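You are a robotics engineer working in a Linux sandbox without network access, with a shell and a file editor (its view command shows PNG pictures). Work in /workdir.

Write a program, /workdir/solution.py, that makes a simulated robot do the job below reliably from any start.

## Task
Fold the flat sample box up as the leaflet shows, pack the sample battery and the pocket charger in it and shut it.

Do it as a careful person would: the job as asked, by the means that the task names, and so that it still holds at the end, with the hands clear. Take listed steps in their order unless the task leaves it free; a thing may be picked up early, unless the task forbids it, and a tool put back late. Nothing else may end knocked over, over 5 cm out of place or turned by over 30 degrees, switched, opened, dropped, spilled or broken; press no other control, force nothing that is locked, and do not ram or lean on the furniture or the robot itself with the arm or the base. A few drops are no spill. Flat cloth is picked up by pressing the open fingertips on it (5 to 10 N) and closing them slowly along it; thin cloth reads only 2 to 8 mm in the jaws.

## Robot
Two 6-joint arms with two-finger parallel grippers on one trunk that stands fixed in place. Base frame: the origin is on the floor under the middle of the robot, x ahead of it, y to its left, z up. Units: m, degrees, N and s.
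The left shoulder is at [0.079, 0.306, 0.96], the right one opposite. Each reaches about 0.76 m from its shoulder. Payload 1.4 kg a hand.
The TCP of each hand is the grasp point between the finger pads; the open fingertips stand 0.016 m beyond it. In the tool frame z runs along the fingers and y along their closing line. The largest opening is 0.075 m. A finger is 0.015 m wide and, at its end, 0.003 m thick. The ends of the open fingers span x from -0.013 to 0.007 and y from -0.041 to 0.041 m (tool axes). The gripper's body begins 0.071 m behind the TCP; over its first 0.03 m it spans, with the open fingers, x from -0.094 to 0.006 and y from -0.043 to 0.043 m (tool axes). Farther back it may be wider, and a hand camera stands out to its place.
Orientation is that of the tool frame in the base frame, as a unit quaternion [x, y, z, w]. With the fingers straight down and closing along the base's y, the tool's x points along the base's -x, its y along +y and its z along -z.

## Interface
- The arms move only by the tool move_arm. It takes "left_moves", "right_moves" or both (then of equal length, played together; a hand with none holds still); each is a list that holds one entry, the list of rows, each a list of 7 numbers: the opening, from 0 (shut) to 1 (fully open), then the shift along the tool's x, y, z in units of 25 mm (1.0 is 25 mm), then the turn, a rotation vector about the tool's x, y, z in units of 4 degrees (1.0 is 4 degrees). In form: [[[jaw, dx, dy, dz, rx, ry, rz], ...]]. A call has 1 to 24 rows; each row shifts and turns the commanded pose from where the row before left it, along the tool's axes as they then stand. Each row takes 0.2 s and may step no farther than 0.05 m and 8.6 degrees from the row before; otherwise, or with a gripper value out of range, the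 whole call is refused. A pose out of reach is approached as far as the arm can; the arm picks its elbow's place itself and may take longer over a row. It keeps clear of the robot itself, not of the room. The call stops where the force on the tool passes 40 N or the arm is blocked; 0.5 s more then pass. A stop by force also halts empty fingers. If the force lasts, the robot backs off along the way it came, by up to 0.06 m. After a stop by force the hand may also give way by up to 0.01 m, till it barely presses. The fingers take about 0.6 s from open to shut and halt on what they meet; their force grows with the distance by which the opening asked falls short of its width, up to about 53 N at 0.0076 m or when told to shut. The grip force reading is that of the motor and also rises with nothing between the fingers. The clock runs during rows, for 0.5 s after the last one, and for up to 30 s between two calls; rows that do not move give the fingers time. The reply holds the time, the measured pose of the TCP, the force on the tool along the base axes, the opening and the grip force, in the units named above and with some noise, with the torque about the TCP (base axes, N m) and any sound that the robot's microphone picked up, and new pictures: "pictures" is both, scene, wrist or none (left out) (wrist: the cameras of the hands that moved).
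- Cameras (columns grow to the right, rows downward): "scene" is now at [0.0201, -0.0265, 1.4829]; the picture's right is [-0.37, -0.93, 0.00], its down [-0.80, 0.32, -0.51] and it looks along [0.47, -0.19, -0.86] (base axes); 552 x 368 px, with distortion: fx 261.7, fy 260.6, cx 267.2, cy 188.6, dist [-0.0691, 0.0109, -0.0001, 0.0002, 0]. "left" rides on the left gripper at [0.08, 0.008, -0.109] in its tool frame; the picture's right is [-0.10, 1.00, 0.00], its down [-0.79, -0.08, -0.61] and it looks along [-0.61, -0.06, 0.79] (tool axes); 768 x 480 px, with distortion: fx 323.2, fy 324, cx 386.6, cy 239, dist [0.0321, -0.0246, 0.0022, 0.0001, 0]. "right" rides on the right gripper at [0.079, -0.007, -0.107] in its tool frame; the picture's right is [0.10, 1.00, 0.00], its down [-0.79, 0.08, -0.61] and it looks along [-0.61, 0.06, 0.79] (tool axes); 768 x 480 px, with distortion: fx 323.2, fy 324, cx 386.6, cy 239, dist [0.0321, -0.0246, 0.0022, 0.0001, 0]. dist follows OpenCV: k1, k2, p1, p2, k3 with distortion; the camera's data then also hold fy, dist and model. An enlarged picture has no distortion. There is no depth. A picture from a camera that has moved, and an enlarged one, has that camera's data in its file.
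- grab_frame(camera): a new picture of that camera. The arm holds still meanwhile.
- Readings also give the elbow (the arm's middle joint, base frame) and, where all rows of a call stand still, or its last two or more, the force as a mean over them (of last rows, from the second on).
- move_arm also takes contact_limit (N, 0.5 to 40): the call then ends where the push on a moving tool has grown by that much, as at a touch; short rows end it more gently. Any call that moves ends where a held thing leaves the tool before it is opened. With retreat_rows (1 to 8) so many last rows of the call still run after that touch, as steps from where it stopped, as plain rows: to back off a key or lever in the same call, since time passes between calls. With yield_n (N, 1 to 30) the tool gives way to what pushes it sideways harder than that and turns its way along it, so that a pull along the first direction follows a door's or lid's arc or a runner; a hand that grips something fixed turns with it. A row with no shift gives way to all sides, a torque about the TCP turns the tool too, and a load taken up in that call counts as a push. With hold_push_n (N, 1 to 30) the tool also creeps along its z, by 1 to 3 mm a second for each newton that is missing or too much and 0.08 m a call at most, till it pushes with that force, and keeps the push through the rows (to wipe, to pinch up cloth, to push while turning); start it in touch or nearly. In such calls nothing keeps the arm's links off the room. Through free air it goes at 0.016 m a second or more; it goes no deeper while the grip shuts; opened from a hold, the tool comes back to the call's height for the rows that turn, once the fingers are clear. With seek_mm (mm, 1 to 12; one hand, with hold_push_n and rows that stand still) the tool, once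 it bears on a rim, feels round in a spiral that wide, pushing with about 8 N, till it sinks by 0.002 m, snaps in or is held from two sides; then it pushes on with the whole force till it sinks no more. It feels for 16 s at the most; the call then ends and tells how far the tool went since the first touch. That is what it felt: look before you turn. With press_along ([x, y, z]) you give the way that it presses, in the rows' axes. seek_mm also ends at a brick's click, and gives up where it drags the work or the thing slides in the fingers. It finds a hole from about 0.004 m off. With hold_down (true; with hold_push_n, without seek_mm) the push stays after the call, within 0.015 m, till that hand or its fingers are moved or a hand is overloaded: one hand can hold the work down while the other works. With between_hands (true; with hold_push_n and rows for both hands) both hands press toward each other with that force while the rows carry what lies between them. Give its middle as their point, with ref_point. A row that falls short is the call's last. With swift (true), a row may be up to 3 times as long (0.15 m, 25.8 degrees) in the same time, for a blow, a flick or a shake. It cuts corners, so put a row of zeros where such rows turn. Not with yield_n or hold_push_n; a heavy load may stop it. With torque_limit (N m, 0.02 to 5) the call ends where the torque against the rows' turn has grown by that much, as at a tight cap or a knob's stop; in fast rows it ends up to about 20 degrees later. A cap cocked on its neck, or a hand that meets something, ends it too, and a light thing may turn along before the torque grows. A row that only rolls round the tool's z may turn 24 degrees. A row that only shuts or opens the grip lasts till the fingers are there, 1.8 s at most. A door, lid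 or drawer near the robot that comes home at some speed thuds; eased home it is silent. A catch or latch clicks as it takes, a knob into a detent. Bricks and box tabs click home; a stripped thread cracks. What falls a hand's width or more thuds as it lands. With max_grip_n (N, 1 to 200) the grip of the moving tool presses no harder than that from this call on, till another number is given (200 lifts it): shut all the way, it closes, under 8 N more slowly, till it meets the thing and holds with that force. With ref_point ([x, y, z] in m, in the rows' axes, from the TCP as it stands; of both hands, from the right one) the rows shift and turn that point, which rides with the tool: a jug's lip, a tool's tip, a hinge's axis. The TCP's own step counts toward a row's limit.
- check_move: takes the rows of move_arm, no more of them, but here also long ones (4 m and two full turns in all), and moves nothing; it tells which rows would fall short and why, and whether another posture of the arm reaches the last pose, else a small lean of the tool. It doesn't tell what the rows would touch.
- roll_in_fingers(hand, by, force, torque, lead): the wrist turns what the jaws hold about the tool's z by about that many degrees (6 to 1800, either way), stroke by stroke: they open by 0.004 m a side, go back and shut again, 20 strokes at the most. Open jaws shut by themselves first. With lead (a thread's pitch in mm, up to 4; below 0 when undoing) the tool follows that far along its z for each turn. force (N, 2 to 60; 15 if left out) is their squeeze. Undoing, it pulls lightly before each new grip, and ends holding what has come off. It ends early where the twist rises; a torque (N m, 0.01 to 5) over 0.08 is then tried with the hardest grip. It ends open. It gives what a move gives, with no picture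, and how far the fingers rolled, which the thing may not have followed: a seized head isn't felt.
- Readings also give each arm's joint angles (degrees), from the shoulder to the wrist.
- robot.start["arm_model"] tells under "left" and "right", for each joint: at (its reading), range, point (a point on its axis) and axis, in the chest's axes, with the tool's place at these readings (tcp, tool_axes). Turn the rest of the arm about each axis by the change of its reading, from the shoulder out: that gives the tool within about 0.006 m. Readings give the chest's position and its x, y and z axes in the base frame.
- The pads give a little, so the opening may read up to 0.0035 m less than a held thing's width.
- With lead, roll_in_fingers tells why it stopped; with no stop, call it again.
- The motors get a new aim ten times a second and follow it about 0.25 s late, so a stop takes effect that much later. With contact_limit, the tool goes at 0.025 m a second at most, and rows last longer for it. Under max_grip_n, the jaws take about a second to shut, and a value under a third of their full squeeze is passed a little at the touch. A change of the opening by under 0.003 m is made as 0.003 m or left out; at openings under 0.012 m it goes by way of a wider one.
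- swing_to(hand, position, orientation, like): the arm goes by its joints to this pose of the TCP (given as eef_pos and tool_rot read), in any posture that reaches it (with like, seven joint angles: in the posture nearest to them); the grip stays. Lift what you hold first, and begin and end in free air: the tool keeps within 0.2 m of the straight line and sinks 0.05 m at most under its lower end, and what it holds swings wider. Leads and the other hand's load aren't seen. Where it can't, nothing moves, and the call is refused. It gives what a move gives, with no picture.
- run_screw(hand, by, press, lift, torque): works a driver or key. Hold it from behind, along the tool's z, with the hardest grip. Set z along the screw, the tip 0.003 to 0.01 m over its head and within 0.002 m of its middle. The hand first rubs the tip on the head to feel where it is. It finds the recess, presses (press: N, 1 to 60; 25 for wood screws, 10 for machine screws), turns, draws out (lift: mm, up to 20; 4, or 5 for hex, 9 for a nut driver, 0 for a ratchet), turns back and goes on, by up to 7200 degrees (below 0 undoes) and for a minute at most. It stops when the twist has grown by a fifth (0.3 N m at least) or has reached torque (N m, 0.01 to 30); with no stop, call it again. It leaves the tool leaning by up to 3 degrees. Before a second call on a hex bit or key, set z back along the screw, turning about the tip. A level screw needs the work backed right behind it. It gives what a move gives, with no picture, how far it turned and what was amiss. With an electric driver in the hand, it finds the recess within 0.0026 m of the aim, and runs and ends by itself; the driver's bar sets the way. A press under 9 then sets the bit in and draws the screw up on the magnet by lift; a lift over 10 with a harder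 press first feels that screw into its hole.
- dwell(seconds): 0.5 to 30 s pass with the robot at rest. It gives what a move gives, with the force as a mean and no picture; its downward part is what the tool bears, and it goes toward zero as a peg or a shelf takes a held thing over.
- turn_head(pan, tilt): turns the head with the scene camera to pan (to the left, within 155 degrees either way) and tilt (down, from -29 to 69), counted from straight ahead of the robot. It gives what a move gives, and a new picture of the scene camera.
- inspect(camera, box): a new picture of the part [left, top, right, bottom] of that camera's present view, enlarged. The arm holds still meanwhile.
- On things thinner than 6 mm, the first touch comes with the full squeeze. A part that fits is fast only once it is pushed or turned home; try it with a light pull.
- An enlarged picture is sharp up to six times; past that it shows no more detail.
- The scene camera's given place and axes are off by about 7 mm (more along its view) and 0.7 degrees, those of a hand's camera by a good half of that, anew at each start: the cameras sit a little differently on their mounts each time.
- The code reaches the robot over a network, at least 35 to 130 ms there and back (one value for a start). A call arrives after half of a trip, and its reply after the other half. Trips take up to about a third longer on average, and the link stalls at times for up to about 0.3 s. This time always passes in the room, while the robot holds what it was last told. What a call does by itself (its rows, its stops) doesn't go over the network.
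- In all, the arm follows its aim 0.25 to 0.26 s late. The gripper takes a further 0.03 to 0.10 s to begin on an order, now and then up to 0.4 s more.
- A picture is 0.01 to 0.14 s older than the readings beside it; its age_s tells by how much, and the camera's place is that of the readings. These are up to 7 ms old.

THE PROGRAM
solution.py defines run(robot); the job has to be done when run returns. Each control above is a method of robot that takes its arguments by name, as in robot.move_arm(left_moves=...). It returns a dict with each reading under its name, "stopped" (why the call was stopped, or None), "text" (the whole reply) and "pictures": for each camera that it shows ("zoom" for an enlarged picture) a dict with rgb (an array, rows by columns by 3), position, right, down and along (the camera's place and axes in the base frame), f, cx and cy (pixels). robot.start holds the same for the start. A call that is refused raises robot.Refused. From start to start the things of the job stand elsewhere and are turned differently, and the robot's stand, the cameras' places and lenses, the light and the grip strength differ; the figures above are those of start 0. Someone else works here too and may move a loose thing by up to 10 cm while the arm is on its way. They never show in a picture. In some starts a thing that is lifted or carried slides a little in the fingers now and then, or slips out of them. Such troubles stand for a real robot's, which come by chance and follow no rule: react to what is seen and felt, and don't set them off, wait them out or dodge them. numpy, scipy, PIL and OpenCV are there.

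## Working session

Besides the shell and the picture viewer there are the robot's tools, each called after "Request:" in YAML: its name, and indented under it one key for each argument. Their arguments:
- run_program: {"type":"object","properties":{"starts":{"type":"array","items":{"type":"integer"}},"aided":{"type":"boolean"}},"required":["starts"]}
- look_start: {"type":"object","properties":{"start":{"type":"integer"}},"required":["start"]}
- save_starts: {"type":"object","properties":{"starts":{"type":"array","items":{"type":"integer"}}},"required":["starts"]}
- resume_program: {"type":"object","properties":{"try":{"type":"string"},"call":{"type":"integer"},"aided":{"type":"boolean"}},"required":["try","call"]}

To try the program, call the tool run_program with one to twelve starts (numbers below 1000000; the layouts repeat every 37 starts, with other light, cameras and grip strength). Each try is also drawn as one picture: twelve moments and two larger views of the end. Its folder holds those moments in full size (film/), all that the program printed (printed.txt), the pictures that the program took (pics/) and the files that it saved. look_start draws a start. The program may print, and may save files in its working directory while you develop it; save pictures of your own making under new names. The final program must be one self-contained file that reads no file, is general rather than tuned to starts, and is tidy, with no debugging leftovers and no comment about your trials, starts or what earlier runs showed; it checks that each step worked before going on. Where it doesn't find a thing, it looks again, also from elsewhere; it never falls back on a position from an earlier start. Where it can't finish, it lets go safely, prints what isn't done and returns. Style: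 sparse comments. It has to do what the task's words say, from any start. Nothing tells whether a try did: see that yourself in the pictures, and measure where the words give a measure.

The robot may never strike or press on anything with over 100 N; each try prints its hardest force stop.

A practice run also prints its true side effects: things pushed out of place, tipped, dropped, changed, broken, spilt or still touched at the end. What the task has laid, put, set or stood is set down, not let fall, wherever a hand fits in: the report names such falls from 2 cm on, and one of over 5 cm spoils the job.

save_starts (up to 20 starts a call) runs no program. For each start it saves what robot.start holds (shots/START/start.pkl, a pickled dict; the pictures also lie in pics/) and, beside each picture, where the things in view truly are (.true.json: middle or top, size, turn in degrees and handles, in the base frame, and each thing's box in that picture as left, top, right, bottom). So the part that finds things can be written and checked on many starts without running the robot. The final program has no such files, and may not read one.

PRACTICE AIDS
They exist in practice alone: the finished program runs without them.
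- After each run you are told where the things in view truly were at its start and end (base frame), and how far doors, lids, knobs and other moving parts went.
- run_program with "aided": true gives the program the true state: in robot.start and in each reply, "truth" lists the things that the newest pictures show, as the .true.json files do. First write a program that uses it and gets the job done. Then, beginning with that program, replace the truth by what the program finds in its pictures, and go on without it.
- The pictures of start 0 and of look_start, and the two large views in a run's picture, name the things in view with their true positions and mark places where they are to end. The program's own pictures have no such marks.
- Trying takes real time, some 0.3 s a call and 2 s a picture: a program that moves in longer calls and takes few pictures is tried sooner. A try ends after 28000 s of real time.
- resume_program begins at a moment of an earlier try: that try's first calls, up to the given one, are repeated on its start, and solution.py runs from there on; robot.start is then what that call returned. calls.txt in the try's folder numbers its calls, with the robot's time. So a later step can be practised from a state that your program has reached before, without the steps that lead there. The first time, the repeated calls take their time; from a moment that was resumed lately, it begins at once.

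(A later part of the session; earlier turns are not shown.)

View /workdir/pics/s.png

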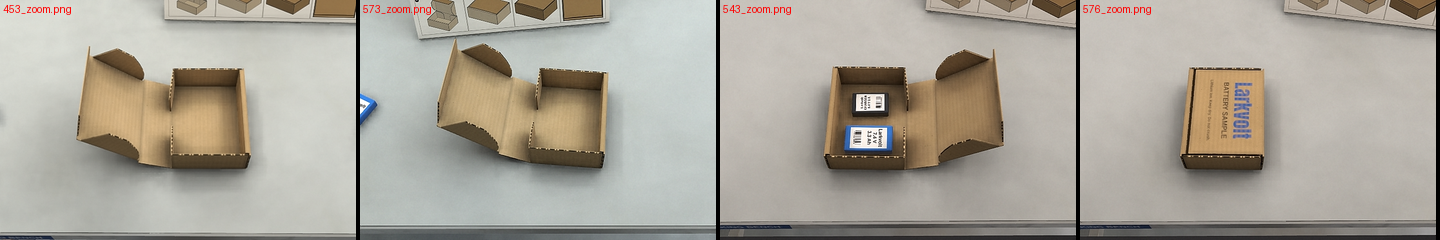

